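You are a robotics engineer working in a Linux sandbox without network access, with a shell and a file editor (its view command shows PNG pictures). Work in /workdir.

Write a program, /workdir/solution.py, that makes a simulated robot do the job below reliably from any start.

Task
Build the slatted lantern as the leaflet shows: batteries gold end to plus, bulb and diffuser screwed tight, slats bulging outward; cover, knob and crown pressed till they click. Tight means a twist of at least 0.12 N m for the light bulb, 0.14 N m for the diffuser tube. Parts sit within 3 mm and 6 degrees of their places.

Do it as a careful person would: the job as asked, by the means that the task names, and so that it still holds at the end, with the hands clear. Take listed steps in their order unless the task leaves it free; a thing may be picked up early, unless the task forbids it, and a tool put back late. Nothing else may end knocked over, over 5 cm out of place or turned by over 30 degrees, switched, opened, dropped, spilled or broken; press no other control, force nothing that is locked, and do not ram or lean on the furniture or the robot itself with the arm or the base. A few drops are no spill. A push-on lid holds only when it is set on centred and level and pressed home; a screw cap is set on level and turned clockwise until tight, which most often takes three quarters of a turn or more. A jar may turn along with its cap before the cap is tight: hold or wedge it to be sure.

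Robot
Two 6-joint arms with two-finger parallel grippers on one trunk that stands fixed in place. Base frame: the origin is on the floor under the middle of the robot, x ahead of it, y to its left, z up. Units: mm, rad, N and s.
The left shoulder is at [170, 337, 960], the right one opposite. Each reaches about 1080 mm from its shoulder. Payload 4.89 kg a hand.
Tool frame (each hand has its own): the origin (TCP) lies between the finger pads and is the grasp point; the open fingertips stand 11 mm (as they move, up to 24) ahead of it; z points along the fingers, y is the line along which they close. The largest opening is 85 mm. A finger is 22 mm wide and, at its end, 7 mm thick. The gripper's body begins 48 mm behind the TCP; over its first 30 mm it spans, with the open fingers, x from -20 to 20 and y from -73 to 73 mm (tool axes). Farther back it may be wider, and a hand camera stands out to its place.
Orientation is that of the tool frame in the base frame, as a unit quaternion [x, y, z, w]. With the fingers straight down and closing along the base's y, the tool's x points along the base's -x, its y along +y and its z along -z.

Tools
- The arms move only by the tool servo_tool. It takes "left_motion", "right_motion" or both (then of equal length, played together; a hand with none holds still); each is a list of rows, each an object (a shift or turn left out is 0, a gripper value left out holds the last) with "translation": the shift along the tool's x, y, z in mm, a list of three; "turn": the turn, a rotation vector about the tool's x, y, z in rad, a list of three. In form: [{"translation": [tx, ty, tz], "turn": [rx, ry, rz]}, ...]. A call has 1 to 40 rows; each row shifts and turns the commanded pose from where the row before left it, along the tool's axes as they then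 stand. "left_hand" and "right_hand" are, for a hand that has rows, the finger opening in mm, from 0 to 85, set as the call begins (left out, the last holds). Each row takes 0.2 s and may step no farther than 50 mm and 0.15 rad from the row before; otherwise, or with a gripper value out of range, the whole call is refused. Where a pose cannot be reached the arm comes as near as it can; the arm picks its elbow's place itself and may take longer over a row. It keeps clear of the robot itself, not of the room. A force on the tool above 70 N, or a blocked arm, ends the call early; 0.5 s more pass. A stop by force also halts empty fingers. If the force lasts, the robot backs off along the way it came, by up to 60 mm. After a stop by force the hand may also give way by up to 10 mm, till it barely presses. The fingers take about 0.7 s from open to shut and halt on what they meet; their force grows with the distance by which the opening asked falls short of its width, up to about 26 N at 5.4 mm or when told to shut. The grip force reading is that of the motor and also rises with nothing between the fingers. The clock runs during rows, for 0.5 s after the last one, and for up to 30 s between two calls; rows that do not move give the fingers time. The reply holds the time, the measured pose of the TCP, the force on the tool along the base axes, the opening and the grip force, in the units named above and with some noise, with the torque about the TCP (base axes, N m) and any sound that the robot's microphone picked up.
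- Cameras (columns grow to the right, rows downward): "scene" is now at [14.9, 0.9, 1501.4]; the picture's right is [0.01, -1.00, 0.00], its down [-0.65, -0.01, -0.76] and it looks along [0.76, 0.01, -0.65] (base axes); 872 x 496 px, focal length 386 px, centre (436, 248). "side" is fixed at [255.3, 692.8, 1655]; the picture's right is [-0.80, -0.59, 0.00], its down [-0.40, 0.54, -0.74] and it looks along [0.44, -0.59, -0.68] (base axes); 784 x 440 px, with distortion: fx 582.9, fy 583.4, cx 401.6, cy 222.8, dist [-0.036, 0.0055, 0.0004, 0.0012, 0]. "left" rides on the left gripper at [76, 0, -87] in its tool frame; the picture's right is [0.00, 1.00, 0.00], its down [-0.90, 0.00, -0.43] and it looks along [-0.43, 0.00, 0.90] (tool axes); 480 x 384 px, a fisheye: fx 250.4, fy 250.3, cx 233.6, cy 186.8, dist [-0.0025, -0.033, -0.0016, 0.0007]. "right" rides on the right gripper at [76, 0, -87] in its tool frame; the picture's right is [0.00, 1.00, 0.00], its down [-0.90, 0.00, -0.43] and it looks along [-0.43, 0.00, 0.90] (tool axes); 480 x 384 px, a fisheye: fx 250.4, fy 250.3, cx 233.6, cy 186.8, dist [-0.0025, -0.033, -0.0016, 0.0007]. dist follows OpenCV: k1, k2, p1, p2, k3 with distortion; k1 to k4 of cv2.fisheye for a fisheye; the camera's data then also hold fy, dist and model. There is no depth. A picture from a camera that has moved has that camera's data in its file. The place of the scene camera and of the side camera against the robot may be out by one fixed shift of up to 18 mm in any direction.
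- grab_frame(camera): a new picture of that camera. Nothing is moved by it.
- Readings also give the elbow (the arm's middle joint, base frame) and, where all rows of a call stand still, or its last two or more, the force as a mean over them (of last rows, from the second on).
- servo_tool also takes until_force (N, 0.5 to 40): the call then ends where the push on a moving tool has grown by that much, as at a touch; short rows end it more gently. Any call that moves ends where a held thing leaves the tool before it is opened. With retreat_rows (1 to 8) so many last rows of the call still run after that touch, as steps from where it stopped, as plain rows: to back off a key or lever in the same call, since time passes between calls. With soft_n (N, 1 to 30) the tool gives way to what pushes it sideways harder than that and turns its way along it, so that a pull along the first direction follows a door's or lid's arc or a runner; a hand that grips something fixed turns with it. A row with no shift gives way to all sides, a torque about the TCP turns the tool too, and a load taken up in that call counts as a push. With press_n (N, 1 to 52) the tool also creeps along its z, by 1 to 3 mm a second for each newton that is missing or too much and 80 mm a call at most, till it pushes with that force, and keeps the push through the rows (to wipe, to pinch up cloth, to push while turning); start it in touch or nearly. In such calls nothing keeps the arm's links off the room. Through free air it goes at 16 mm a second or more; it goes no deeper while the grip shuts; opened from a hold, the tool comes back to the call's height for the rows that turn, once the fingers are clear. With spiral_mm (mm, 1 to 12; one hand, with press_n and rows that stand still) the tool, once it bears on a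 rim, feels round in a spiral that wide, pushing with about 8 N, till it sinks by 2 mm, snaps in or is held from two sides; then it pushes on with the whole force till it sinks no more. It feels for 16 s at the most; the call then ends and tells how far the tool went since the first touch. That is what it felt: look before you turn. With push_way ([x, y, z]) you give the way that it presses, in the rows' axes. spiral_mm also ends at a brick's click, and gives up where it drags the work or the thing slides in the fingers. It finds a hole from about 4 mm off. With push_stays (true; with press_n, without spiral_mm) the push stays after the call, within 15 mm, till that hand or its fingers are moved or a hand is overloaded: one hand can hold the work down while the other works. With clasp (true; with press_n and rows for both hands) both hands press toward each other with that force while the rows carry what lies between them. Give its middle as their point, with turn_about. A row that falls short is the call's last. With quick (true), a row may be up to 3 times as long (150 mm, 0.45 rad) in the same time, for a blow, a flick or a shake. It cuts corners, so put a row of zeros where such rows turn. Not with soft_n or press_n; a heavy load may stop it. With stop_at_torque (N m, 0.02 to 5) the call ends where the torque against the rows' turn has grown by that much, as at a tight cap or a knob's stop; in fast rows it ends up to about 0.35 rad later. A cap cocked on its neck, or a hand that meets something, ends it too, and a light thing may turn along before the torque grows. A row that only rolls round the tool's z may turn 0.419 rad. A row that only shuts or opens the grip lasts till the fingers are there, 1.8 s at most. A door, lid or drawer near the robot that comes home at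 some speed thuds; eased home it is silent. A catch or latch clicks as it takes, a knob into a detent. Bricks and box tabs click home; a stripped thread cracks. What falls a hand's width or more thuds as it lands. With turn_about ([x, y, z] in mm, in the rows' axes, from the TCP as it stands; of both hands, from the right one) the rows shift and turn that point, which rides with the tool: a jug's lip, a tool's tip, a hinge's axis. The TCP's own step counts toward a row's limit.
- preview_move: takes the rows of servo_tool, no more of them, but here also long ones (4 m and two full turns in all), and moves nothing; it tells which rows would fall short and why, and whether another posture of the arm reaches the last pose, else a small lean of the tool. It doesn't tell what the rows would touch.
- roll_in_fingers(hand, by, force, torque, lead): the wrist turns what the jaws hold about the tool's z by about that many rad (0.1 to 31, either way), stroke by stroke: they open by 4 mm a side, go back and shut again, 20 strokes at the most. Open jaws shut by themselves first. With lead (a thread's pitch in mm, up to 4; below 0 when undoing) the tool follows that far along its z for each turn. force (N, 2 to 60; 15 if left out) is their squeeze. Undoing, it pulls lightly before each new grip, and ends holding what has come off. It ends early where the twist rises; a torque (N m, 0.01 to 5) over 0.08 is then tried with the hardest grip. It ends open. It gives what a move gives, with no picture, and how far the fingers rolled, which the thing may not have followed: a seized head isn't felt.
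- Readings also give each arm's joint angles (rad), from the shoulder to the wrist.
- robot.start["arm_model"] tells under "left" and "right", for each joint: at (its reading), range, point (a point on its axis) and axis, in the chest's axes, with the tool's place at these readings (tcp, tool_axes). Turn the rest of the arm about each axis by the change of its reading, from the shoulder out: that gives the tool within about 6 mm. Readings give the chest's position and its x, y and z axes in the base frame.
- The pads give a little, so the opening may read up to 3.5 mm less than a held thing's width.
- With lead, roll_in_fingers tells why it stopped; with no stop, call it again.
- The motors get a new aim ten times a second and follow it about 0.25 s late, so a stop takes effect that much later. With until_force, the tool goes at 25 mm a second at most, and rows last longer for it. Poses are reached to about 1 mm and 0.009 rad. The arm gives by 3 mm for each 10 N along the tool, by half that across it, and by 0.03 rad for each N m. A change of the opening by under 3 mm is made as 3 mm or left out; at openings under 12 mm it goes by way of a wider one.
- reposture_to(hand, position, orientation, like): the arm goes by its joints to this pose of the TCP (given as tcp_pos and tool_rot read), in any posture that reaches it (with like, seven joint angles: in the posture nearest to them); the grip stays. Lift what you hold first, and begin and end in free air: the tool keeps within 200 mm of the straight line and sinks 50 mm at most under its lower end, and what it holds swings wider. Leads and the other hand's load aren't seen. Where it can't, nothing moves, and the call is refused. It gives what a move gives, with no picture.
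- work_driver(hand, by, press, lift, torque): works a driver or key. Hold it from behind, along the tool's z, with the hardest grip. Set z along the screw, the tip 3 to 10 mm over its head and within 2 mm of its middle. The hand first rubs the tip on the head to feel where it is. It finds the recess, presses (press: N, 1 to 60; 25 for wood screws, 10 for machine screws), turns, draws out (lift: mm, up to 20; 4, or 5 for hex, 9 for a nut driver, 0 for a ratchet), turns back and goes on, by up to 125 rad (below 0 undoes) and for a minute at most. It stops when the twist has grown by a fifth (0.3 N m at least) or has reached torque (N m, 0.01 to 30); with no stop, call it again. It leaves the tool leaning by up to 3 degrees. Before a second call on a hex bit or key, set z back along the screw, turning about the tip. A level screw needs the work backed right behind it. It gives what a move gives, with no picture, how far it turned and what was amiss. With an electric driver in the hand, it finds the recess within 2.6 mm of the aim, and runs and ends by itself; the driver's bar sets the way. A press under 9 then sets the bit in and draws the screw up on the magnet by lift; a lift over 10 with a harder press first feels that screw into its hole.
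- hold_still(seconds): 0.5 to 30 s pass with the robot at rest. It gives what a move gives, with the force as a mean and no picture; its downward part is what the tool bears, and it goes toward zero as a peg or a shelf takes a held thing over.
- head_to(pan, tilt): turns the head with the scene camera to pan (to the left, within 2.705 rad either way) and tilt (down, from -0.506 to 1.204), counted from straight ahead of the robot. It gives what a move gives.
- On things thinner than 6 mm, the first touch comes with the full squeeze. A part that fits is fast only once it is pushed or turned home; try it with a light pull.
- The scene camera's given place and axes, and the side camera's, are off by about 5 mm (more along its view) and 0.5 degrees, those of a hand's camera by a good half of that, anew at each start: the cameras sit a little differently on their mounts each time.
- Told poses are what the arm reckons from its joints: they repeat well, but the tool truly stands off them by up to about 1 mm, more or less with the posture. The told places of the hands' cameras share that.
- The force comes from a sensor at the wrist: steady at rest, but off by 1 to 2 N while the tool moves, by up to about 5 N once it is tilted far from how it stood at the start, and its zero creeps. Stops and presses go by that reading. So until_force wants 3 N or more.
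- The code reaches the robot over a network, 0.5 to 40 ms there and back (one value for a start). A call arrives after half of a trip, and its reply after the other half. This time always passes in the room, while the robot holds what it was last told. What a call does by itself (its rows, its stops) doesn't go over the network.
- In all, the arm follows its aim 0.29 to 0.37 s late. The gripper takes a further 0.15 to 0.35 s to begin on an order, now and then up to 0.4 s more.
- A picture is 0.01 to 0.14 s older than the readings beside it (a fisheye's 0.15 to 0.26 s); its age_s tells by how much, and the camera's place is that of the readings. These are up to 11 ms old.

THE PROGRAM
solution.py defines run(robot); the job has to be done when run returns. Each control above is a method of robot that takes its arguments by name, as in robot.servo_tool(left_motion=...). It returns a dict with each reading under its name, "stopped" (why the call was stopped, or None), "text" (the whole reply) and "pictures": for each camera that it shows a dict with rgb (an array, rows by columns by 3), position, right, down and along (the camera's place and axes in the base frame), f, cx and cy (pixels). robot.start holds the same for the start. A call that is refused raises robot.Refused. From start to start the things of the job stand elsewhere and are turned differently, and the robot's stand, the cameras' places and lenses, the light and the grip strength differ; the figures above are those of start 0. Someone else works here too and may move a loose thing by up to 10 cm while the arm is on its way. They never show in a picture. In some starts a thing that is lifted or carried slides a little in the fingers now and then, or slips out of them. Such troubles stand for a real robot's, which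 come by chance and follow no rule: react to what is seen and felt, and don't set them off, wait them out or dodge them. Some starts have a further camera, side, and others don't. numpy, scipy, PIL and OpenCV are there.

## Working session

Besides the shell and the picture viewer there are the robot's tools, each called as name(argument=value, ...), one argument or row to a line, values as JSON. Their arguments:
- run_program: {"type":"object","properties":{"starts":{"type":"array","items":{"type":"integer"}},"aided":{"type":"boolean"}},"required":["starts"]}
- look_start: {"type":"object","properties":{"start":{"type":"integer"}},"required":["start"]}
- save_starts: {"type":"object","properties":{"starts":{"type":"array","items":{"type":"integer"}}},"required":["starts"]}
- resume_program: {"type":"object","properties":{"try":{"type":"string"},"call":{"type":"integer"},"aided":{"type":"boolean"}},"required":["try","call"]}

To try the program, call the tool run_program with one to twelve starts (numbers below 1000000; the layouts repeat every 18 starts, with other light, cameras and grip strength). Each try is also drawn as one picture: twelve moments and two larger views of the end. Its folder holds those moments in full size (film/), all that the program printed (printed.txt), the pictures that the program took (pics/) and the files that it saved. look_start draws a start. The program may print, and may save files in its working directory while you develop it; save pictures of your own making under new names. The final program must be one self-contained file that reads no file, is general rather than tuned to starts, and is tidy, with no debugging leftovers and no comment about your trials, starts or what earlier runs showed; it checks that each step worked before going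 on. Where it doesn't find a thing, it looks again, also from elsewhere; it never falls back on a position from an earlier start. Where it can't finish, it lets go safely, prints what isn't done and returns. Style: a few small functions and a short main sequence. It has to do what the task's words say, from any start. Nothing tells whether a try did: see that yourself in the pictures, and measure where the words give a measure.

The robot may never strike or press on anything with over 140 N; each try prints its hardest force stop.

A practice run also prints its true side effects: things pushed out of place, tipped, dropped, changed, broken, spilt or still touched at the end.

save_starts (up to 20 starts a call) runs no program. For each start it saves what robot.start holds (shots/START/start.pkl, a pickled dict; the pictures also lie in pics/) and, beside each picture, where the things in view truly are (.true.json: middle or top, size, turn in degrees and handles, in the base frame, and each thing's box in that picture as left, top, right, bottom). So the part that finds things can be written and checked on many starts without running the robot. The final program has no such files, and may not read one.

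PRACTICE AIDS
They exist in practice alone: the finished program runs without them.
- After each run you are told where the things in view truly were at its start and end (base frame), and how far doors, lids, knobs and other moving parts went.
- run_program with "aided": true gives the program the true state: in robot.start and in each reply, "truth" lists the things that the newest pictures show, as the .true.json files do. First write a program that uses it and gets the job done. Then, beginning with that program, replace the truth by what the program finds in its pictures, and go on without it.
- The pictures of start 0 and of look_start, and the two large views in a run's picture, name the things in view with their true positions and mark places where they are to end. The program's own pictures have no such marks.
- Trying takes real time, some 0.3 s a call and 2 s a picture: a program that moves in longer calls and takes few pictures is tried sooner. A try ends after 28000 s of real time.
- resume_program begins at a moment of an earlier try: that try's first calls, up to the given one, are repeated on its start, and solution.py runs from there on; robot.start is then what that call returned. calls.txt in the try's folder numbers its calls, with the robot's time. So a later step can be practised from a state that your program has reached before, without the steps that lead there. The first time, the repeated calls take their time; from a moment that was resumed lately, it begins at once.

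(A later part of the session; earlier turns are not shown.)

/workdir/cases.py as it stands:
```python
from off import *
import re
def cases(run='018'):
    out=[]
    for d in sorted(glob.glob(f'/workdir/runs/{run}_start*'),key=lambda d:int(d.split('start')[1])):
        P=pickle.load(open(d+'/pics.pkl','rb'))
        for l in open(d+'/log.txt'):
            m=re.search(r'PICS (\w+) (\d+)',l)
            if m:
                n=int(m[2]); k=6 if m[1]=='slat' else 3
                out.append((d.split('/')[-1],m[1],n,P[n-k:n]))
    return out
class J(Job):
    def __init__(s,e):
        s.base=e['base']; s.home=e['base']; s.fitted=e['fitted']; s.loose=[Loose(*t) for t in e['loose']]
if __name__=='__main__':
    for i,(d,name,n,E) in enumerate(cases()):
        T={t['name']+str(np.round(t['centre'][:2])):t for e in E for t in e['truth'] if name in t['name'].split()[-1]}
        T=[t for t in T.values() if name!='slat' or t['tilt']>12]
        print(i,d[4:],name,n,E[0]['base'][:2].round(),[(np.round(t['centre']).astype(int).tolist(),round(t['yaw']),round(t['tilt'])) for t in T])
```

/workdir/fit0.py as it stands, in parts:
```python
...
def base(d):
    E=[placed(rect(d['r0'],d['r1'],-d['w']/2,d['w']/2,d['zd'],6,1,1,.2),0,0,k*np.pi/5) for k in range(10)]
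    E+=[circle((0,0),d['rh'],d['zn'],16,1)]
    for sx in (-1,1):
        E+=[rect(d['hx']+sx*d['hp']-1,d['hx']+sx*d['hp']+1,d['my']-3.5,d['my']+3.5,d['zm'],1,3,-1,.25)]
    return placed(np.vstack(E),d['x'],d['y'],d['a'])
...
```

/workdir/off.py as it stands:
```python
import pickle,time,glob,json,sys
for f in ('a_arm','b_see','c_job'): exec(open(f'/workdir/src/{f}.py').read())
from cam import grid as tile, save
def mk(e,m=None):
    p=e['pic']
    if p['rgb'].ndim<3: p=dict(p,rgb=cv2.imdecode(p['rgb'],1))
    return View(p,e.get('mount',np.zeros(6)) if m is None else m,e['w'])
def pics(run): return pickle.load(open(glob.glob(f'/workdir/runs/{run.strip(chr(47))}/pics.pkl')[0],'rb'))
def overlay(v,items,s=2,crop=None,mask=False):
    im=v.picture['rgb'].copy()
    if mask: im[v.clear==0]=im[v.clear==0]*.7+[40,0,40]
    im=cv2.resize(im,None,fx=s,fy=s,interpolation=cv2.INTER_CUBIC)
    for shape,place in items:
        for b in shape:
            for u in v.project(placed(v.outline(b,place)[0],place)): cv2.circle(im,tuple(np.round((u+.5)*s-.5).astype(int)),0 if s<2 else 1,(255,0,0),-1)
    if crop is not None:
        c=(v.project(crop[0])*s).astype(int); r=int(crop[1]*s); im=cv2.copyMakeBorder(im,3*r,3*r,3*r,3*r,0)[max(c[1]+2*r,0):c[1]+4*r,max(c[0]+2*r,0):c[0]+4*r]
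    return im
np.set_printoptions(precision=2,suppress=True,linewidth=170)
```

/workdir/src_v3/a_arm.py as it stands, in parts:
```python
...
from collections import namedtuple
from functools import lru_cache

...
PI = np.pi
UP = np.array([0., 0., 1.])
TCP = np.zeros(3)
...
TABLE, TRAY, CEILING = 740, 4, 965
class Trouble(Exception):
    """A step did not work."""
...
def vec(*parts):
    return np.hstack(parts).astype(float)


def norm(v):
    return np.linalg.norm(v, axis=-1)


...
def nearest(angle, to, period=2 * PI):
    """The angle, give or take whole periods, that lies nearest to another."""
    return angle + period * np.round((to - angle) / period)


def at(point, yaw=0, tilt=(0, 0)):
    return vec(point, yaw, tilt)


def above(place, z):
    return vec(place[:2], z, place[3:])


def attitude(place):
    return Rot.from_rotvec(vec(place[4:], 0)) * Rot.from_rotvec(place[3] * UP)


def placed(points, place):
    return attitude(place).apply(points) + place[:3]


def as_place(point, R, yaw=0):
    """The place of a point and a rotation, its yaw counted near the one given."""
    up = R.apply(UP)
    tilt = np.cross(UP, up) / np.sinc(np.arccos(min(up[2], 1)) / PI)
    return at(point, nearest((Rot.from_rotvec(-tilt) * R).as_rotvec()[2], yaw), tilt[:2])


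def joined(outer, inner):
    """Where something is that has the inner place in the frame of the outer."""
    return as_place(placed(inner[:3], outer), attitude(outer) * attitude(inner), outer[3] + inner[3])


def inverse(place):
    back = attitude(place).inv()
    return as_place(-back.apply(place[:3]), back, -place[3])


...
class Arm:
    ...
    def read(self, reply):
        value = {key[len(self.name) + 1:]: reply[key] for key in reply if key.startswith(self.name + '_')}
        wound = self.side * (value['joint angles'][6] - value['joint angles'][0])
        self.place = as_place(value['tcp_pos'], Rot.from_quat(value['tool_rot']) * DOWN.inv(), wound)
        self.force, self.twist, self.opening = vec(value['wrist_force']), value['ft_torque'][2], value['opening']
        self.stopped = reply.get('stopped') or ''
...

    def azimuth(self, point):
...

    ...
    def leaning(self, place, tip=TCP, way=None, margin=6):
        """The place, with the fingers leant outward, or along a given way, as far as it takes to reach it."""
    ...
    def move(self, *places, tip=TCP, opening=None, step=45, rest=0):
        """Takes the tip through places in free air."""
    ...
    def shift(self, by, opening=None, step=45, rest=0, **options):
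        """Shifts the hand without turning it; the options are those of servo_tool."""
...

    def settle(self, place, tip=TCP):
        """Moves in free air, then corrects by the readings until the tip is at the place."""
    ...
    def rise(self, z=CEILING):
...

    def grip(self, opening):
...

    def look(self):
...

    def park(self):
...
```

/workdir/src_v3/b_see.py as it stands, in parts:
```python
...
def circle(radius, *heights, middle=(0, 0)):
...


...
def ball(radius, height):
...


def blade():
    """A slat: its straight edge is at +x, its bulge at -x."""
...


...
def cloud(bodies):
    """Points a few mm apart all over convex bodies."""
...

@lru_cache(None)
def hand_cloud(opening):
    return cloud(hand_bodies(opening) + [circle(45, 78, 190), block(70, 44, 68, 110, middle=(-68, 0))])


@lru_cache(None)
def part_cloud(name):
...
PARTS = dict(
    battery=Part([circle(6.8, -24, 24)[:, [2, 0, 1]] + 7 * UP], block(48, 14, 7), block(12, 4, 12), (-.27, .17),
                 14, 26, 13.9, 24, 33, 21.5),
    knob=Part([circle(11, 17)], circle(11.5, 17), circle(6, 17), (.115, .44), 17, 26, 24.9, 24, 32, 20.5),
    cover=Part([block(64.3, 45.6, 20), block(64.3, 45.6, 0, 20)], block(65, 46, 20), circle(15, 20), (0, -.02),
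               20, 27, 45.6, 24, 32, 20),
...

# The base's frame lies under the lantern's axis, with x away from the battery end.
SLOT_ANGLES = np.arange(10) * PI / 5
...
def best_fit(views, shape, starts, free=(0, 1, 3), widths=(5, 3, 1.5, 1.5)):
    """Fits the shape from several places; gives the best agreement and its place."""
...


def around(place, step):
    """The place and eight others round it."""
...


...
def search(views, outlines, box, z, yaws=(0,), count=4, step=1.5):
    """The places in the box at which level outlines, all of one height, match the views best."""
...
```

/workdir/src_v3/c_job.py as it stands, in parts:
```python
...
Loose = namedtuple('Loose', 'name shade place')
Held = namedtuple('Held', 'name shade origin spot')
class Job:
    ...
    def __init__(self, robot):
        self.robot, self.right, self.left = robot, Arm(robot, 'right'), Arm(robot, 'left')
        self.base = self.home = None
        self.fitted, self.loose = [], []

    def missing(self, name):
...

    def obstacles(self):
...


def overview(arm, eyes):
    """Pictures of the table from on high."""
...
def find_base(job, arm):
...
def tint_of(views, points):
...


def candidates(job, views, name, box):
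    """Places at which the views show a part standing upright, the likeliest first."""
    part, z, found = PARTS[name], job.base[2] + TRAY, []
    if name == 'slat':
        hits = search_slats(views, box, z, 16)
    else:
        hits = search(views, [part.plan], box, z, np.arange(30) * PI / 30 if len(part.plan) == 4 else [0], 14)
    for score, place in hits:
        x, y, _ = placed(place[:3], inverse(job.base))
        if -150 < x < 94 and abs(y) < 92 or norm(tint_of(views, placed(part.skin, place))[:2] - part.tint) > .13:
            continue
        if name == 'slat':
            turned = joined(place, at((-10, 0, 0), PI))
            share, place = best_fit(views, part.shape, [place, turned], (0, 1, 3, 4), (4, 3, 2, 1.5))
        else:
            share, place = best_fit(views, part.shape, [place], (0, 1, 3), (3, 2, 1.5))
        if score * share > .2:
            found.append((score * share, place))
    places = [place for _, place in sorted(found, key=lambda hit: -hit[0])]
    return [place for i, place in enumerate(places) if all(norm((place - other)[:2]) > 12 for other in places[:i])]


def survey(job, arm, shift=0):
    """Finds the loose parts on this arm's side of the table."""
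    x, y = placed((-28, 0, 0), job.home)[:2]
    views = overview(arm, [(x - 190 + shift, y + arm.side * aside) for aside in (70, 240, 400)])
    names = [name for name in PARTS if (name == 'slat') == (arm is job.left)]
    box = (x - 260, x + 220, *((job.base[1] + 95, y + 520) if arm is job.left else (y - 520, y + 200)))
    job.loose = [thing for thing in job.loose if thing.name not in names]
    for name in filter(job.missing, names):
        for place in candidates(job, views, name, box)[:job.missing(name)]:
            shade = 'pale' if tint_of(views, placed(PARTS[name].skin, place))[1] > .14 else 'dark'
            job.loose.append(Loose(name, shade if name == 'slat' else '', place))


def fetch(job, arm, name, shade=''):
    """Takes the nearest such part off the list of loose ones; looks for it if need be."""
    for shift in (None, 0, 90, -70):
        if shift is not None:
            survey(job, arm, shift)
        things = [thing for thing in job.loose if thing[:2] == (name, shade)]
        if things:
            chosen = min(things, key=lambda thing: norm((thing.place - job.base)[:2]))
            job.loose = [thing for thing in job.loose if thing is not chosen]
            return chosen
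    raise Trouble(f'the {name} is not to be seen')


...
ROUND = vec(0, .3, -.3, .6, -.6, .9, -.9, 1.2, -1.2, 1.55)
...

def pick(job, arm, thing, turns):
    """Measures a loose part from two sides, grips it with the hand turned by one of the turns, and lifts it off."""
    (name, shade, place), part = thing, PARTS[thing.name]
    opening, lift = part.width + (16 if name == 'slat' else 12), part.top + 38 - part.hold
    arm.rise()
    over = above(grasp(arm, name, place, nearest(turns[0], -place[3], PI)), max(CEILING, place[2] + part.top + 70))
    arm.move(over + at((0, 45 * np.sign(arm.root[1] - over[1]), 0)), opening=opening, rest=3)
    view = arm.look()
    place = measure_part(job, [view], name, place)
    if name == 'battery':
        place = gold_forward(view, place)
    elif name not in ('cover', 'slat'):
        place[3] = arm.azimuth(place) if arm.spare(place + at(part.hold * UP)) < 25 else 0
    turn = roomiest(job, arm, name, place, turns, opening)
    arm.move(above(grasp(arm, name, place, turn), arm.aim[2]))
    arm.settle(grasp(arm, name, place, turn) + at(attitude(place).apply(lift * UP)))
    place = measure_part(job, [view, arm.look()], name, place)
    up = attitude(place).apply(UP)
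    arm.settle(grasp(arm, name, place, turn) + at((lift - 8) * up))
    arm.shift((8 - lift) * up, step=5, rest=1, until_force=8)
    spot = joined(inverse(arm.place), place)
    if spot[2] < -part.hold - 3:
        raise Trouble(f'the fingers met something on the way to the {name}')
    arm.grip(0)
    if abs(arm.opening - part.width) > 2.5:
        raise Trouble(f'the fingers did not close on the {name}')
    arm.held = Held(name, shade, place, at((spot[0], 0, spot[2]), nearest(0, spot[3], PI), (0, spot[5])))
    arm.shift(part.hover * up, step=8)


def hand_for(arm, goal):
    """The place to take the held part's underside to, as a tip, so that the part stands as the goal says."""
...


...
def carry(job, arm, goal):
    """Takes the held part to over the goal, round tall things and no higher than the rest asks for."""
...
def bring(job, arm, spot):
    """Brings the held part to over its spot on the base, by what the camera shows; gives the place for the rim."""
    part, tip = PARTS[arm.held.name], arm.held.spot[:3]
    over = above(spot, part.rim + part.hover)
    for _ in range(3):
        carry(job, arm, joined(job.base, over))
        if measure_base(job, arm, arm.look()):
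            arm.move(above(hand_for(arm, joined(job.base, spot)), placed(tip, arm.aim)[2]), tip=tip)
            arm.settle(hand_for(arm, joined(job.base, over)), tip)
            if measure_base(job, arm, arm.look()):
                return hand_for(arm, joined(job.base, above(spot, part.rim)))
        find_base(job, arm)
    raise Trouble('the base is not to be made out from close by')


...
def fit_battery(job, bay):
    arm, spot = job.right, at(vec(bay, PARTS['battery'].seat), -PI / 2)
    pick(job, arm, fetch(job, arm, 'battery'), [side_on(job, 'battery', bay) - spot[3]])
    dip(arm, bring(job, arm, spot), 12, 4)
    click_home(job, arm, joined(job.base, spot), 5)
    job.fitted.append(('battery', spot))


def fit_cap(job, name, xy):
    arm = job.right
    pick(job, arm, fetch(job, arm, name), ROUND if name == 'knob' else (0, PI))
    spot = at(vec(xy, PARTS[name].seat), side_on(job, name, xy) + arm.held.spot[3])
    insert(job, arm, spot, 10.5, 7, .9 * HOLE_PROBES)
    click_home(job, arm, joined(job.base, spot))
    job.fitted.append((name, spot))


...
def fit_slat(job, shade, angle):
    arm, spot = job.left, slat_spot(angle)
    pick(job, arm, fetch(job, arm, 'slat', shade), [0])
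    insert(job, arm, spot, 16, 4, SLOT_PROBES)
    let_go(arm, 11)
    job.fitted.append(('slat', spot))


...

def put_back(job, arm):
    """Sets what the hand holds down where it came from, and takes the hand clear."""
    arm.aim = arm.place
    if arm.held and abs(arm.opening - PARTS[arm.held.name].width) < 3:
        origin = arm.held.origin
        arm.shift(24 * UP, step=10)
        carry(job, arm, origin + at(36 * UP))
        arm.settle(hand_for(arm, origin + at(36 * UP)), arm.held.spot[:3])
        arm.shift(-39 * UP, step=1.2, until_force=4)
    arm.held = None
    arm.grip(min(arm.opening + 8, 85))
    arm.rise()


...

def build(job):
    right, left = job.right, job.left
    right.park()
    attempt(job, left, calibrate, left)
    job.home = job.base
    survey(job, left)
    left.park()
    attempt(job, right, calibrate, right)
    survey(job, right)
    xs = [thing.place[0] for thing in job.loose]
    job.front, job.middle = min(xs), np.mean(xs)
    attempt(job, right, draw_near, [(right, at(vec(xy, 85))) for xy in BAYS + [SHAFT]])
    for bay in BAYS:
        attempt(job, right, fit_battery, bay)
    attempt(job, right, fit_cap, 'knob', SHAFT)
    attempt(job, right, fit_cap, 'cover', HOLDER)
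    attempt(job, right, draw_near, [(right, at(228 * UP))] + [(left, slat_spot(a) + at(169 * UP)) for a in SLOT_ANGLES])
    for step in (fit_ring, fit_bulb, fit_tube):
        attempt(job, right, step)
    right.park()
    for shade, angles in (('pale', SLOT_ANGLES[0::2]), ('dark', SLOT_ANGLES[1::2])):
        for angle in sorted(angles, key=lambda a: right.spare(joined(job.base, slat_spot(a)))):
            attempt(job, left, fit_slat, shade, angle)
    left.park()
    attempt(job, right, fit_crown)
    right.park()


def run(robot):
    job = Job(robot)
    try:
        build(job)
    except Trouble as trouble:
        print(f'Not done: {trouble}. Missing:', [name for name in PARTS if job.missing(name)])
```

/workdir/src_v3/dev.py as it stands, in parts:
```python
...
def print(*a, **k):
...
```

View /workdir/v/a.png

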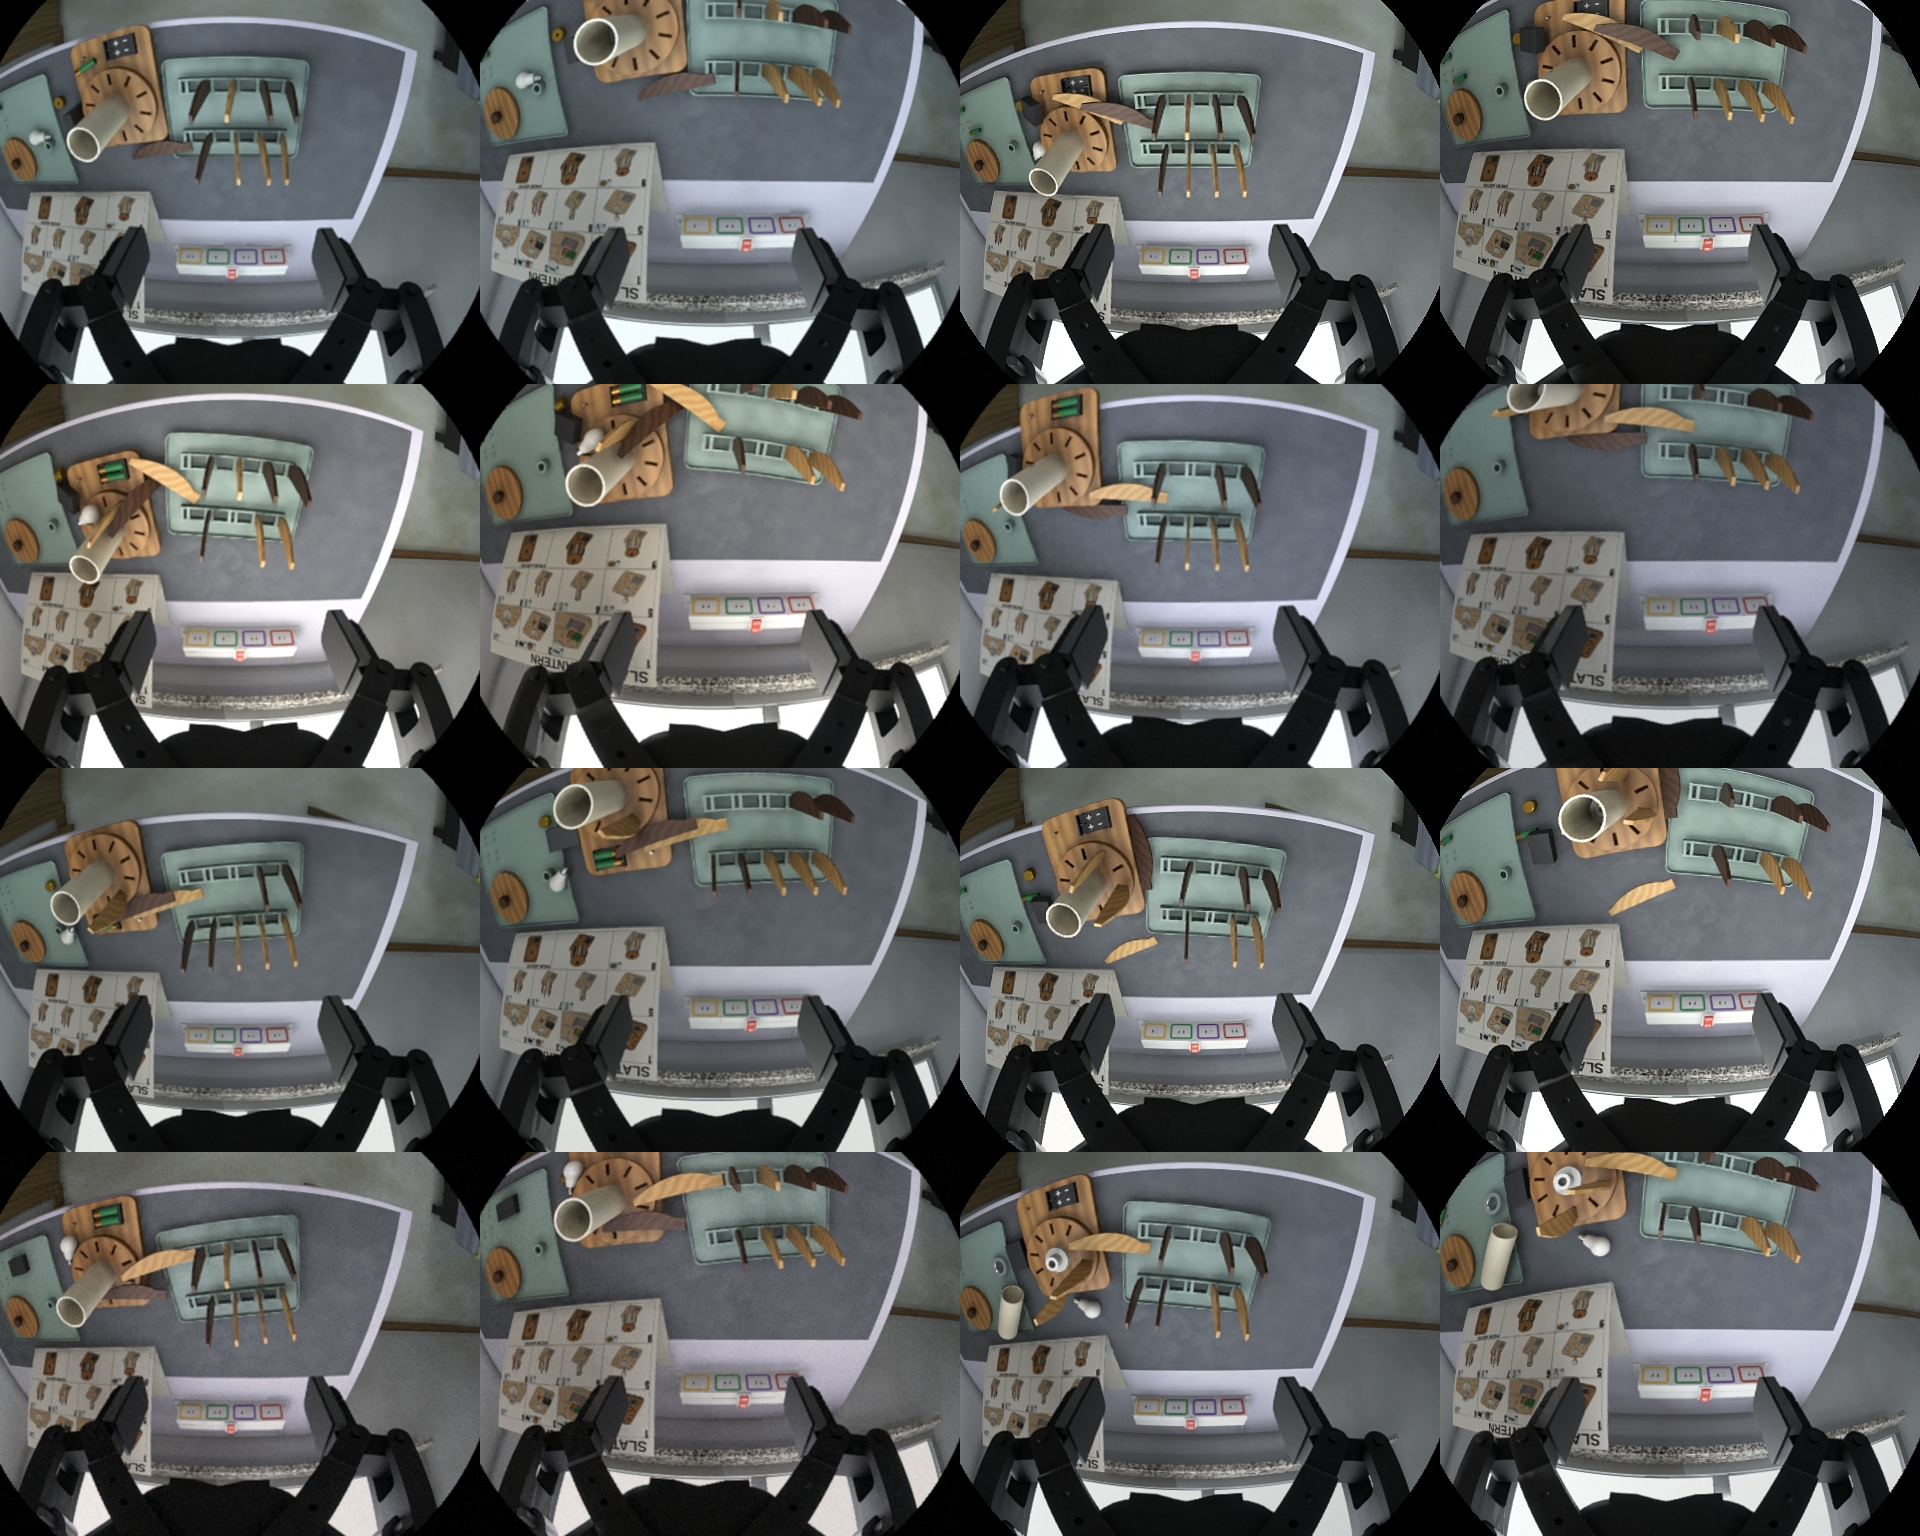

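```bash
cd /workdir && cat > t14.py <<'E'
from cases import *
import sys
Lying = namedtuple('Lying', 'shape pitches across helper')
LYING = dict(
    bulb=Lying([ball(17.4, 50.7), np.vstack([ball(12, 29), circle(6, 17)]), circle(6, 0, 18)], [1.43], {50.7: 34.4}, 9),
    tube=Lying([circle(28.1, 0, 129)], [PI / 2], {}, 0),
    slat=Lying([blade()], [PI / 2, -PI / 2], {}, 0))
def fallen_in(job, views, name, box, dbg=None):
    shape, pitches = LYING[name][:2] if name in LYING else (PARTS[name].shape, [0])
    middle, found = np.vstack(shape).mean(0), []
    known = [t.place for t in job.loose if t.name == name] + [joined(job.base, s) for n, s in job.fitted if n == name]
    yaws = [0] if name in ('knob', 'ring', 'crown') else np.arange(72 if name in ('slat','bulb') else 36) * PI / 36
    for pitch in pitches:
        rest = joined(at(TCP, 0, (pitch, 0)), at(-middle))
        outline = placed(np.vstack(shape), rest) * [1, 1, 0]
        for view in views:
            for score, hit in search([view], [outline], box, job.base[2] + 24, yaws, 6, 2):
                ray = (view.eye - hit[:3]) / (view.eye[2] - hit[2])
                starts = [joined(hit + at(ray * rise), rest) for rise in (-20, -10, 0, 10, 20)]
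                if norm(tint_of([view], placed(PARTS[name].skin, starts[2]))[:2] - PARTS[name].tint) < .16:
                    found.append((score, starts))
    out = []
    for score, starts in sorted(found, key=lambda f: -f[0])[:14]:
        share, place = best_fit(views, shape, starts, range(6), (5, 3, 2, 1.5))
        if all(norm((place - other)[:3]) > 9 for other in known): out.append((share, score, place))
    return sorted(out, key=lambda f: -f[0]), shape, middle
if __name__=='__main__':
    C=cases()
    for i in map(int,sys.argv[1:]):
        d,name,n,E=C[i]; job=J(E[0]); V=[mk(e) for e in E]
        if name=='slat': V=[V[k] for k in (0,1,4,5)]
        x,y=placed((-28,0,0),job.base)[:2]; t0=time.time()
        out,shape,mid=fallen_in(job,V,name,(x-240,x+260,*((y-150,y+400) if name=='slat' else (y-500,y+200))))
        T={str(np.round(t['centre'][:2])):t for e in E for t in e['truth'] if name in t['name'].split()[-1] and (name!='slat' or t['tilt']>12)}
        c=vec(-10.3,0,71.5) if name=='slat' else PARTS[name].top/2*UP
        s=''; last=[]
        for sh,sc,p in out:
            if any(norm(placed(c,p)-q)<10 for q in last): continue
            last.append(placed(c,p))
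            t=min(T.values(),key=lambda t:norm(t['centre']-placed(c,p)),default=None)
            s+=f" | {sh:.2f}/{sc:.2f} {(placed(c,p)-(t['centre'] if t else 0)).round().astype(int)} t{np.degrees(norm(p[4:])):.0f}/{t and t['tilt']}"
            if len(last)==3: break
        print(i,name,f'{time.time()-t0:.0f}s',s,flush=True)
E
export OMP_NUM_THREADS=1; (python3 t14.py 5 10 11 15 16 19 20 32 > o1.txt &  python3 t14.py 33 37 42 43 47 48 55 4 27 > o2.txt; wait); cat o1.txt o2.txt
```

```text
5 slat 8s  | 0.82/0.35 [ 0 -1  3] t98/98 | 0.70/0.40 [-131  136   12] t88/98 | 0.69/0.36 [-130  125   10] t89/98
10 slat 5s  | 0.89/0.41 [ 1  0 -1] t84/85 | 0.59/0.37 [117 295  -1] t91/85 | 0.58/0.34 [ 63  52 -20] t95/85
11 slat 7s  | 0.91/0.45 [1 0 1] t77/77 | 0.80/0.40 [2 2 1] t76/77 | 0.67/0.38 [ 95 233   9] t93/77
15 slat 8s  | 0.93/0.41 [ 0 -2  2] t80/83 | 0.62/0.37 [-25 108  14] t81/83 | 0.60/0.38 [ 92 194   8] t93/83
16 slat 8s  | 0.92/0.38 [ 0 -2  2] t81/83 | 0.63/0.38 [-25 108  15] t80/83 | 0.59/0.38 [ 86 104  -5] t101/83
19 slat 8s  | 0.91/0.41 [0 0 1] t81/82 | 0.75/0.44 [ 1 11  1] t97/82 | 0.75/0.44 [-136  -56   -1] t90/82
20 slat 8s  | 0.91/0.42 [0 0 1] t82/82 | 0.74/0.46 [ 2 11  0] t97/82 | 0.74/0.44 [-137  -57   -1] t90/82
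32 slat 7s  | 0.88/0.48 [0 1 1] t78/80 | 0.48/0.40 [ 70 136 -14] t90/80
33 slat 4s  | 0.76/0.38 [ 0 -1  0] t85/85 | 0.51/0.41 [ 59 112  19] t90/81
37 slat 4s  | 0.71/0.45 [-178   49   15] t90/90
42 slat 8s  | 0.90/0.47 [1 0 2] t92/90 | 0.77/0.43 [-4 10  1] t90/90 | 0.64/0.43 [-250   24   12] t90/90
43 slat 8s  | 0.90/0.55 [1 0 3] t92/90 | 0.88/0.47 [-1 -1  4] t90/94 | 0.79/0.49 [-4 10  2] t90/90
47 slat 8s  | 0.93/0.55 [0 1 0] t77/78 | 0.81/0.42 [-2 15 -3] t99/78
48 slat 8s  | 0.92/0.55 [0 2 1] t76/78 | 0.81/0.42 [-2 12 -1] t102/78
55 slat 8s  | 0.93/0.51 [2 2 0] t71/72 | 0.61/0.32 [  15 -166   -7] t91/72 | 0.61/0.34 [-14 130  12] t71/72
4 slat 7s  | 0.71/0.41 [495 230 762] t89/90 | 0.63/0.36 [494 238 777] t73/90 | 0.62/0.38 [494 273 762] t89/90
27 slat 5s  | 0.71/0.42 [720  77 757] t90/None | 0.55/0.39 [891 343 764] t94/None | 0.51/0.34 [906 245 743] t96/None
```

```bash
cd /workdir && export OMP_NUM_THREADS=1; (python3 t14.py 0 6 21 38 49 1 7 12 17 22 29 34 39 44 50 24 52 > o1.txt &  python3 t14.py 2 8 13 18 23 30 35 40 45 51 3 9 14 25 31 41 46 53 26 54 > o2.txt; wait); cat o1.txt o2.txt
```

```text
0 battery 2s  | 0.86/0.41 [-1 -1  2] t2/127
6 battery 1s 
21 battery 2s  | 0.86/0.42 [ 1 -1 -1] t8/99
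38 battery 2s  | 0.58/0.41 [-4  4  8] t1/3
49 battery 1s 
1 knob 2s  | 0.66/0.58 [ 0 -1  6] t17/180
7 knob 1s  | 0.87/0.62 [3 0 0] t9/0
12 knob 1s  | 0.59/0.52 [-9 -2 14] t39/90 | 0.47/0.52 [ -8 -16  25] t1/90
17 knob 1s  | 0.87/0.62 [-1  0  0] t3/0
22 knob 1s  | 0.88/0.61 [1 0 0] t2/0
29 knob 1s  | 0.86/0.61 [-1  2  0] t2/0
34 knob 1s  | 0.86/0.60 [0 0 0] t3/0
39 knob 2s  | 0.87/0.62 [1 0 2] t14/0
44 knob 1s  | 0.68/0.49 [  3  -2 -21] t21/90 | 0.58/0.45 [-10  -3  14] t31/90
50 knob 1s  | 0.87/0.62 [1 1 2] t7/0
24 ring 3s  | 0.92/0.64 [0 0 0] t1/0 | 0.72/0.57 [ -6 199  34] t1/0 | 0.66/0.27 [-118  245    3] t41/0
52 ring 2s  | 0.93/0.55 [1 1 1] t1/0 | 0.78/0.56 [ -3 184  35] t2/0 | 0.53/0.38 [  5 208  19] t19/0
2 cover 3s  | 0.84/0.39 [0 0 1] t11/10 | 0.76/0.41 [-48 158   1] t23/10 | 0.73/0.38 [-49 167   8] t24/10
8 cover 3s  | 0.82/0.33 [2 0 1] t34/34 | 0.76/0.41 [-35 108   7] t27/34 | 0.73/0.38 [-33 119   4] t25/34
13 cover 2s  | 0.58/0.32 [-1 -1  9] t5/25 | 0.54/0.31 [171  85  -4] t3/25 | 0.54/0.34 [ 69 104  23] t9/25
18 cover 2s  | 0.88/0.40 [-1  0  0] t14/14 | 0.57/0.37 [ 176 -140    8] t10/14 | 0.47/0.33 [ 224 -120   12] t4/14
23 cover 3s  | 0.93/0.42 [0 0 0] t2/0 | 0.76/0.42 [-10 315  12] t20/0 | 0.75/0.39 [-13 325  21] t25/0
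30 cover 4s  | 0.85/0.37 [-3  1  5] t11/17 | 0.66/0.33 [-53  13  -8] t1/17 | 0.66/0.32 [-113  223   22] t51/17
35 cover 2s  | 0.96/0.50 [0 0 1] t1/0 | 0.54/0.34 [-49  89 -14] t13/0 | 0.52/0.35 [233   8  -6] t16/0
40 cover 3s  | 0.79/0.35 [-1  0  1] t13/10 | 0.75/0.43 [-78 116   1] t21/10 | 0.54/0.35 [-59 -13 -15] t21/10
45 cover 2s  | 0.90/0.49 [ 0 -1  0] t5/0 | 0.54/0.34 [ 95 277  35] t12/0
51 cover 3s  | 0.84/0.46 [1 1 1] t10/12 | 0.78/0.41 [-35 131  16] t21/12 | 0.77/0.40 [-31 142   2] t20/12
3 bulb 5s  | 0.69/0.48 [ 841 -150  756] t67/None | 0.52/0.41 [729 208 756] t78/None | 0.51/0.35 [864 216 770] t60/None
9 bulb 6s  | 0.69/0.43 [ 784 -156  756] t79/None | 0.60/0.39 [947 -38 776] t81/None | 0.56/0.40 [687 124 744] t67/None
14 bulb 5s  | 0.60/0.38 [777  -5 784] t88/None | 0.58/0.38 [768 -52 762] t80/None | 0.56/0.42 [942   4 774] t78/None
25 bulb 6s  | 0.72/0.53 [ 841 -119  757] t83/None | 0.58/0.41 [785 172 746] t68/None | 0.58/0.37 [803  46 770] t87/None
31 bulb 4s  | 0.72/0.48 [ 866 -144  764] t100/None | 0.62/0.37 [820 -29 781] t46/None | 0.51/0.38 [762  43 773] t80/None
41 bulb 5s  | 0.67/0.50 [798  10 793] t78/None | 0.57/0.41 [840  21 765] t95/None | 0.54/0.37 [752 211 746] t55/None
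46 bulb 5s  | 0.66/0.53 [733 -14 775] t78/None | 0.59/0.39 [775 233 739] t81/None | 0.58/0.35 [676  89 741] t74/None
53 bulb 6s  | 0.73/0.42 [886 -26 756] t71/None | 0.66/0.36 [794  82 782] t71/None | 0.63/0.35 [754 197 790] t87/None
26 tube 6s  | 0.90/0.49 [ 946 -101  777] t83/None | 0.68/0.50 [954 -76 764] t70/None | 0.65/0.33 [678  25 739] t87/None
54 tube 5s  | 0.92/0.42 [ 906 -118  778] t95/None | 0.71/0.37 [685 210 751] t117/None | 0.69/0.34 [680  51 765] t85/None
```

```bash
cd /workdir && python3 - <<'E'
import re
p='/workdir/src/b_see.py'; s=open(p).read()
s=s.replace("""# The base's frame lies under""","""# The long parts when they lie on their sides. pitches: their turns about x; grips: the heights at which they may be taken.
Lying = namedtuple('Lying', 'shape pitches grips')
LYING = dict(
    bulb=Lying([ball(17.4, 50.7), np.vstack([ball(12, 29), circle(6, 17)]), circle(6, 0, 18)], [1.43], [53]),
    tube=Lying([circle(28.1, 0, 129)], [PI / 2], [65, 85, 105, 20]),
    slat=Lying([blade()], [PI / 2, -PI / 2], [66, 80, 95, 40, 25]))

# The base's frame lies under""")
open(p,'w').write(s)

p='/workdir/src/c_job.py'; s=open(p).read()
s=s.replace("""        self.base = self.home = None
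        self.fitted, self.loose = [], []
""","""        self.base = self.home = self.lost = self.goal = None
        self.fitted, self.loose, self.origins = [], [], {}

    def other(self, arm):
        return self.left if arm is self.right else self.right
""")
s=s.replace('''def candidates(job, views, name, box):''','''def shade_at(views, name, place):
    """'pale' or 'dark' for a slat at the place, '' for another part, None if the tint there is not the part's."""
    tint = tint_of(views, placed(PARTS[name].skin, place))[:2]
    if norm(tint - PARTS[name].tint) < .13:
        return ('pale' if tint[1] > .14 else 'dark') if name == 'slat' else ''


def candidates(job, views, name, box):''')
s=s.replace("""abs(y) < 92 or norm(tint_of(views, placed(part.skin, place))[:2] - part.tint) > .13:""","""abs(y) < 92 or shade_at(views, name, place) is None:""")
s=s.replace("""        for place in candidates(job, views, name, box)[:job.missing(name)]:
            shade = 'pale' if tint_of(views, placed(PARTS[name].skin, place))[1] > .14 else 'dark'
            job.loose.append(Loose(name, shade if name == 'slat' else '', place))
""","""        for place in candidates(job, views, name, box)[:job.missing(name)]:
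            job.loose.append(Loose(name, shade_at(views, name, place), place))
""")
s=s.replace("""            return chosen
    raise Trouble""","""            return chosen
    job.lost = name, shade
    raise Trouble""")
s=s.replace('''def pick(job, arm, thing, turns):''','''def close_on(arm, thing, hold, width):
    """Grips a part; the hold is the place in its frame at which the hand is meant to be."""
    off = joined(inverse(arm.place), joined(thing.place, hold))
    if off[2] < -3 - 15 * (norm(hold[4:]) > 1):
        raise Trouble(f'the fingers met something on the way to the {thing.name}')
    arm.grip(0)
    if abs(arm.opening - width) > 2.5:
        raise Trouble(f'the fingers did not close on the {thing.name}')
    arm.held = Held(*thing, joined(at((off[0], 0, off[2]), 0, (0, off[5])), inverse(hold)))


def pick(job, arm, thing, turns):''')
s=s.replace("""    spot = joined(inverse(arm.place), place)
    if spot[2] < -part.hold - 3:
        raise Trouble(f'the fingers met something on the way to the {name}')
    arm.grip(0)
    if abs(arm.opening - part.width) > 2.5:
        raise Trouble(f'the fingers did not close on the {name}')
    arm.held = Held(name, shade, place, at((spot[0], 0, spot[2]), nearest(0, spot[3], PI), (0, spot[5])))
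    arm.shift(part.hover * up, step=8)
""",'''    close_on(arm, Loose(name, shade, place), at(part.hold * UP, turn), part.width)
    arm.shift(part.hover * up, step=8)


def take(job, arm, name, turns, shade=''):
    """Gets such a part into the hand, unless it is there already."""
    if not arm.held:
        pick(job, arm, fetch(job, arm, name, shade), turns)
        job.origins[name] = arm.held.origin
''')
s=s.replace("""    over = above(spot, part.rim + part.hover)
""","""    job.goal, over = spot, above(spot, part.rim + part.hover)
""")
s=s.replace("pick(job, arm, fetch(job, arm, 'battery'), [","take(job, arm, 'battery', [")
s=s.replace("pick(job, arm, fetch(job, arm, name), ROUND","take(job, arm, name, ROUND")
s=s.replace("pick(job, arm, fetch(job, arm, 'slat', shade), [0])","take(job, arm, 'slat', [0], shade)")
a=s.index('def put_back'); b=s.index('def build')
s=s[:a]+'''# ---------------------------------------------------------------- after trouble

ACROSS = as_place(TCP, Rot.from_matrix([[0, 1, 0], [0, 0, 1], [1, 0, 0]]))
MEETING = vec(640, 0, 1070)


def put_back(job, arm):
    """Sets what the hand holds down where it came from, and takes the hand clear. Notes a part that may have fallen."""
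    held, arm.aim = arm.held, arm.place
    try:
        if held and arm.opening > 3 and 'left the tool' not in arm.stopped:
            arm.shift(24 * UP, step=10)
            carry(job, arm, held.origin + at(36 * UP))
            arm.settle(hand_for(arm, held.origin + at(36 * UP)), held.spot[:3])
            arm.shift(-48 * UP, step=1.2, until_force=4)
            held = held if held.name in LYING else None
    finally:
        arm.held, job.lost = None, held[:2] if held else job.lost
    arm.grip(min(arm.opening + 8, 85))
    arm.rise()


def fallen_shape(name):
    return LYING[name].shape if name in LYING else PARTS[name].shape


def fallen_starts(job, views, name, box):
    """Where single views show the outline of a fallen part: for each, places along the line of sight."""
    points, found = np.vstack(fallen_shape(name)), []
    yaws = [0] if name in ('knob', 'ring', 'crown') else np.arange(72) * PI / 36
    for pitch in LYING[name].pitches if name in LYING else [0]:
        rest = joined(at(TCP, 0, (pitch, 0)), at(-points.mean(0)))
        for view in views:
            for score, hit in search([view], [placed(points, rest) * [1, 1, 0]], box, job.base[2] + 22, yaws, 20, 2):
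                ray = (view.eye - hit[:3]) / (view.eye[2] - hit[2])
                starts = [joined(hit + at(rise * ray), rest) for rise in (0, -10, 10, -20, 20)]
                if shade_at([view], name, starts[0]) is not None:
                    found.append((score, starts))
    return [starts for _, starts in sorted(found, key=lambda hit: -hit[0])[:20]]


def find_fallen(job, views, name, shade, box):
    """How well the views show a fallen part, and its place."""
    known = [thing.place for thing in job.loose if thing.name == name]
    known += [joined(job.base, spot) for other, spot in job.fitted if other == name]
    found = [best_fit(views, fallen_shape(name), starts, range(6)) for starts in fallen_starts(job, views, name, box)]
    return max(((share, place) for share, place in found if shade_at(views, name, place) == shade
                and all(norm((place - other)[:3]) > 9 for other in known)), key=lambda hit: hit[0], default=(0, None))


def across(name, z, spin):
    """The hold across a long part at a height, with the camera toward its foot, and the width there."""
    hold = joined(at(z * UP, spin), ACROSS)
    x, y, _ = placed(fallen_cloud(name), inverse(hold)).T
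    low, high = y[abs(x) < 10].min(), y[abs(x) < 10].max()
    return joined(hold, at((0, (low + high) / 2, 10))), high - low


def holds(name):
    """The holds by which a fallen part can be taken, each with the width there."""
    part = PARTS[name]
    if name in LYING:
        spins = (0, PI) if name == 'slat' else np.arange(24) * PI / 12
        return [across(name, z, spin) for z in LYING[name].grips for spin in spins]
    shifts = (0, 10, -10, 20, -20) if name in ('battery', 'cover') else [0]
    turns = (0, PI) if name in ('battery', 'cover') else np.arange(12) * PI / 6
    return [(at((x, 0, part.hold), turn), part.width) for x in shifts for turn in turns]


def grab(job, arm, views, thing):
    """Grips a part that lies anyhow, by the first of its roomiest holds that works."""
    (name, shade, place), obstacles = thing, job.obstacles()

    def hand(hold):
        return arm.leaning(arm.wound(joined(place, hold)), margin=14)

    def cost(choice):
        gaps = obstacles.query(placed(hand_cloud(round(choice[1]) + 12) + 8 * UP, hand(choice[0])), distance_upper_bound=8)[0]
        lean, wound = norm(hand(choice[0])[4:]), abs(hand(choice[0])[3] - arm.azimuth(place))
        return np.clip(8 - gaps, 0, 8).sum() + 200 * lean ** 2 + 5 * wound + 1e4 * (wound > 2.9)

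    upright = [choice for choice in holds(name) if attitude(joined(place, choice[0])).apply(UP)[2] > .7]
    for hold, width in sorted(upright, key=cost)[:4]:
        back = attitude(hand(hold)).apply(UP)
        arm.rise(1000)
        arm.move(above(hand(hold) + at(50 * back), 1000), opening=width + 12, rest=3)
        views = views + [arm.look()]
        arm.settle(hand(hold) + at(50 * back))
        share, place = best_fit(views + [arm.look()], fallen_shape(name), around(place, 2.5), range(6), (4, 3, 1.5, 1.5))
        if share < .55:
            raise Trouble(f'the {name} is not where it was seen')
        arm.settle(hand(hold) + at(40 * back))
        arm.shift(-40 * back, step=1.5, until_force=4)
        arm.shift(2 * bool(arm.stopped) * back, rest=1)
        try:
            return close_on(arm, Loose(name, shade, place), hold, width)
        except Trouble as trouble:
            print(trouble)
            arm.grip(width + 12)
            arm.shift(40 * back, step=8)
    raise Trouble(f'the fallen {name} cannot be gripped')


def hand_over(giver, taker, choices):
    """Passes the held part on in the air, by the choice of hold that twists the wrists least."""
    name, shade, _, spot = giver.held

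    def giving(hold):
        backs = attitude(spot).inv().apply(UP), attitude(hold).apply(UP)
        R = Rot.align_vectors([(0, giver.side, 1), (0, taker.side, 1)], backs)[0]
        return giver.wound(joined(as_place(MEETING - R.apply(hold[:3]), R), inverse(spot)))

    hold, width = min(choices, key=lambda choice: abs(giving(choice[0])[3]))
    giver.settle(giving(hold))
    place = joined(giver.place, spot)
    hand = taker.wound(joined(place, hold))
    back = attitude(hand).apply(UP)
    taker.move(hand + at(150 * back), opening=min(width + 24, 85))
    taker.settle(hand + at(60 * back))
    taker.shift(-60 * back, step=4, rest=1, until_force=8)
    close_on(taker, Loose(name, shade, place), hold, width)
    giver.held, taker.held = None, taker.held._replace(origin=joined(at((700, taker.side * 330, TABLE + 30)), taker.held.spot))
    giver.grip(min(giver.opening + 20, 85))
    giver.shift(attitude(giver.aim).apply(170 * UP), step=15)


def set_upright(job, arm):
    """Changes the hold across a long part for the usual one, with the help of the other hand."""
    name, helper, hold = arm.held.name, job.other(arm), inverse(arm.held.spot)
    spin = joined(hold, inverse(ACROSS))[3]
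    spin = nearest(0, spin, PI) if name == 'slat' else spin
    arm.move(above(arm.aim, MEETING[2]), step=10)
    hand_over(arm, helper, [across(name, hold[2] + (45 if hold[2] < 45 else -45), spin + k * PI / 2) for k in (-1, 1)])
    turns = [0] if name == 'slat' else [spin, spin + PI]
    hand_over(helper, arm, [(at(PARTS[name].hold * UP, turn), PARTS[name].width) for turn in turns])
    helper.park()
    arm.move(at(MEETING, arm.aim[3]))


def retrieve(job, arm):
    """Looks for the lost part. A long one ends upright in the hand, a flat one where it came from."""
    (name, shade), (x, y) = job.lost, placed((-28, 0, 0), job.base)[:2]
    eyes = (-200, 260), (-200, 60), (-80, 0), (-80, 200)
    views = overview(arm, [(x + ahead, y + arm.side * aside) for ahead, aside in eyes])
    share, place = find_fallen(job, views, name, shade, (x - 240, x + 260, *sorted(y + arm.side * vec(-200, 500))))
    if job.goal is not None:
        home, seat = best_fit(views, PARTS[name].shape, [joined(job.base, job.goal)], (0, 1, 2), (3, 2, 1.5))
        if home > max(share, .6) and shade_at(views, name, seat) == shade:
            share = 0
            pick(job, arm, Loose(name, shade, seat), [0])
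    if share > .6:
        grab(job, arm, views, Loose(name, shade, place))
        if name in LYING:
            set_upright(job, arm)
    job.lost = None
    if arm.held:
        arm.held = arm.held._replace(origin=job.origins.get(name, at(arm.held.origin[:3])))
    if name not in LYING:
        put_back(job, arm)
    if not arm.held:
        survey(job, arm)


def recover(job, arm):
    """Frees the hands and looks at the table anew."""
    for hand in arm, job.other(arm):
        put_back(job, hand)
    job.other(arm).park()
    if job.home is not None:
        find_base(job, arm)
        retrieve(job, arm) if job.lost else survey(job, arm)


def attempt(job, arm, step, *details):
    """Does a step; after trouble it recovers and tries again."""
    job.goal = None
    for failures in range(6):
        try:
            if failures:
                recover(job, arm)
            return step(job, *details)
        except (Trouble, job.robot.Refused) as trouble:
            print(f'{step.__name__}: {trouble}')
    raise Trouble(f'{step.__name__} did not work')


# ---------------------------------------------------------------- the job

'''+s[b:]
s=s.replace("""        print(f'Not done: {trouble}. Missing:', [name for name in PARTS if job.missing(name)])""","""        print(f'Not done: {trouble}. Missing:', [name for name in PARTS if job.missing(name)])
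        for arm in job.right, job.left:
            with suppress(Trouble, robot.Refused):
                put_back(job, arm)
                arm.park()""")
s=s.replace('''def fallen_starts''','''@lru_cache(None)
def fallen_cloud(name):
    return cloud(fallen_shape(name))


def fallen_starts''',1)
open(p,'w').write(s)
p='/workdir/src/a_arm.py'; s=open(p).read()
s=s.replace("from functools","from contextlib import suppress\nfrom functools")
open(p,'w').write(s)
E
cat > t15.py <<'E'
from cases import *
import sys
C=cases()
for i in map(int,sys.argv[1:]):
    d,name,n,E=C[i]; job=J(E[0]); V=[mk(e) for e in E]
    if name=='slat': V=[V[k] for k in (0,1,4,5)]
    x,y=placed((-28,0,0),job.base)[:2]; t0=time.time(); side=1 if name=='slat' else -1
    shade='' if name!='slat' else 'dark' if C[i-1][1]=='slat' else 'pale'
    sh,p=find_fallen(job,V,name,shade,(x-240,x+260,*sorted(y+side*vec(-200,500))))
    T={str(np.round(t['centre'][:2])):t for e in E for t in e['truth'] if name in t['name'].split()[-1] and shade in t['name'] and (name!='slat' or t['tilt']>12)}
    c=vec(-10.3,0,71.5) if name=='slat' else PARTS[name].top/2*UP
    s=''
    if p is not None:
        t=min(T.values(),key=lambda t:norm(t['centre']-placed(c,p)),default=None)
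        s=f"{sh:.2f} {(placed(c,p)-(t['centre'] if t else 0)).round().astype(int)} t{np.degrees(norm(p[4:])):.0f}/{t and t['tilt']} {tint_of(V,placed(PARTS[name].skin,p))}"
    print(i,shade,name,f'{time.time()-t0:.0f}s',s,flush=True)
E
export OMP_NUM_THREADS=1; (python3 t15.py 0 6 21 38 49 4 5 10 11 15 16 19 20 27 28 32 33 36 37 42 43 47 48 55 56 > o1.txt &  python3 t15.py 2 8 13 30 40 51 3 9 14 25 31 41 46 53 26 54 24 52 1 12 44 7 > o2.txt; wait); cat o1.txt o2.txt
```

```text
0  battery 3s 0.84 [-1 -1  2] t2/127 [-0.23  0.16  0.86]
6  battery 3s 
21  battery 3s 0.87 [1 0 0] t1/99 [-0.27  0.16  0.67]
38  battery 3s 0.58 [-4  4  8] t2/3 [-0.22  0.12  0.83]
49  battery 2s 
4 pale slat 10s 0.62 [453 100 757] t87/90 [0.13 0.16 1.  ]
5 dark slat 10s 0.70 [-131  130   12] t88/98 [0.09 0.09 0.75]
10 pale slat 10s 0.90 [ 1  0 -1] t84/85 [0.13 0.21 1.13]
11 dark slat 10s 0.90 [1 0 1] t77/77 [0.1  0.05 0.89]
15 pale slat 11s 0.93 [ 1 -2  2] t80/83 [0.11 0.16 1.45]
16 dark slat 10s 0.31 [ 106 -112  -47] t94/49 [0.05 0.08 0.79]
19 pale slat 10s 0.91 [0 0 1] t81/82 [0.1  0.16 1.49]
20 dark slat 10s 0.75 [-176   22    6] t90/95 [0.07 0.08 0.33]
27 pale slat 10s 0.66 [722  77 757] t90/None [0.14 0.14 0.72]
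28 dark slat 10s 0.70 [721  77 756] t90/None [0.13 0.14 0.76]
32 pale slat 10s 0.88 [0 1 1] t78/80 [0.11 0.18 1.44]
33 dark slat 9s 0.76 [ 0 -1 -2] t86/85 [0.12 0.07 0.68]
36 pale slat 10s 0.71 [ 602 -332  754] t91/90 [0.14 0.15 0.88]
37 dark slat 10s 0.69 [-1  2  2] t89/90 [0.1  0.06 0.74]
42 pale slat 10s 0.89 [1 0 2] t92/90 [0.11 0.17 1.43]
43 dark slat 10s 0.88 [-1 -1  4] t90/94 [0.11 0.04 0.41]
47 pale slat 11s 0.93 [0 2 0] t77/78 [0.11 0.17 1.44]
48 dark slat 10s 0.36 [-66 312  -2] t93/90 [0.1  0.07 0.39]
55 pale slat 10s 0.93 [2 2 0] t71/72 [0.11 0.2  1.25]
56 dark slat 10s 0.25 [797 443 781] t85/None [0.13 0.08 0.42]
2  cover 7s 0.84 [0 0 1] t11/10 [-0.   -0.03  0.72]
8  cover 7s 0.80 [2 1 0] t34/34 [-0.   -0.03  0.53]
13  cover 7s 0.74 [-2  0  6] t32/25 [-0.   -0.03  0.59]
30  cover 7s 0.84 [-3  1  5] t12/17 [ 0.   -0.02  0.63]
40  cover 8s 0.79 [-1  0  1] t13/10 [ 0.   -0.04  0.81]
51  cover 7s 0.85 [1 1 1] t10/12 [-0.   -0.03  0.69]
3  bulb 8s 0.68 [ 840 -150  756] t67/None [0.01 0.   1.5 ]
9  bulb 9s 0.69 [ 785 -156  755] t77/None [ 0.01 -0.    1.56]
14  bulb 8s 0.62 [779  -1 779] t92/None [0.02 0.01 1.34]
25  bulb 8s 0.71 [ 841 -119  757] t83/None [ 0.01 -0.01  1.84]
31  bulb 8s 0.74 [ 866 -144  764] t101/None [0.01 0.   1.48]
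41  bulb 8s 0.68 [798  11 792] t77/None [ 0.02 -0.01  2.01]
46  bulb 8s 0.66 [733 -12 773] t70/None [ 0.01 -0.01  1.72]
53  bulb 8s 0.74 [886 -25 755] t69/None [ 0.01 -0.01  1.44]
26  tube 8s 0.90 [ 945 -101  777] t82/None [0.02 0.03 1.01]
54  tube 7s 0.92 [ 906 -118  778] t94/None [0.02 0.03 1.23]
24  ring 6s 0.92 [0 0 0] t1/0 [ 0.01 -0.03  2.02]
52  ring 6s 0.92 [1 1 1] t1/0 [ 0.   -0.02  2.22]
1  knob 2s 0.66 [ 0 -1  6] t17/180 [0.11 0.39 1.42]
12  knob 1s 0.62 [-4  0  2] t1/90 [0.11 0.37 1.13]
44  knob 1s 0.71 [-4  0  2] t7/90 [0.11 0.36 1.12]
7  knob 2s 0.87 [ 3 -1  0] t9/0 [0.08 0.4  1.5 ]
```

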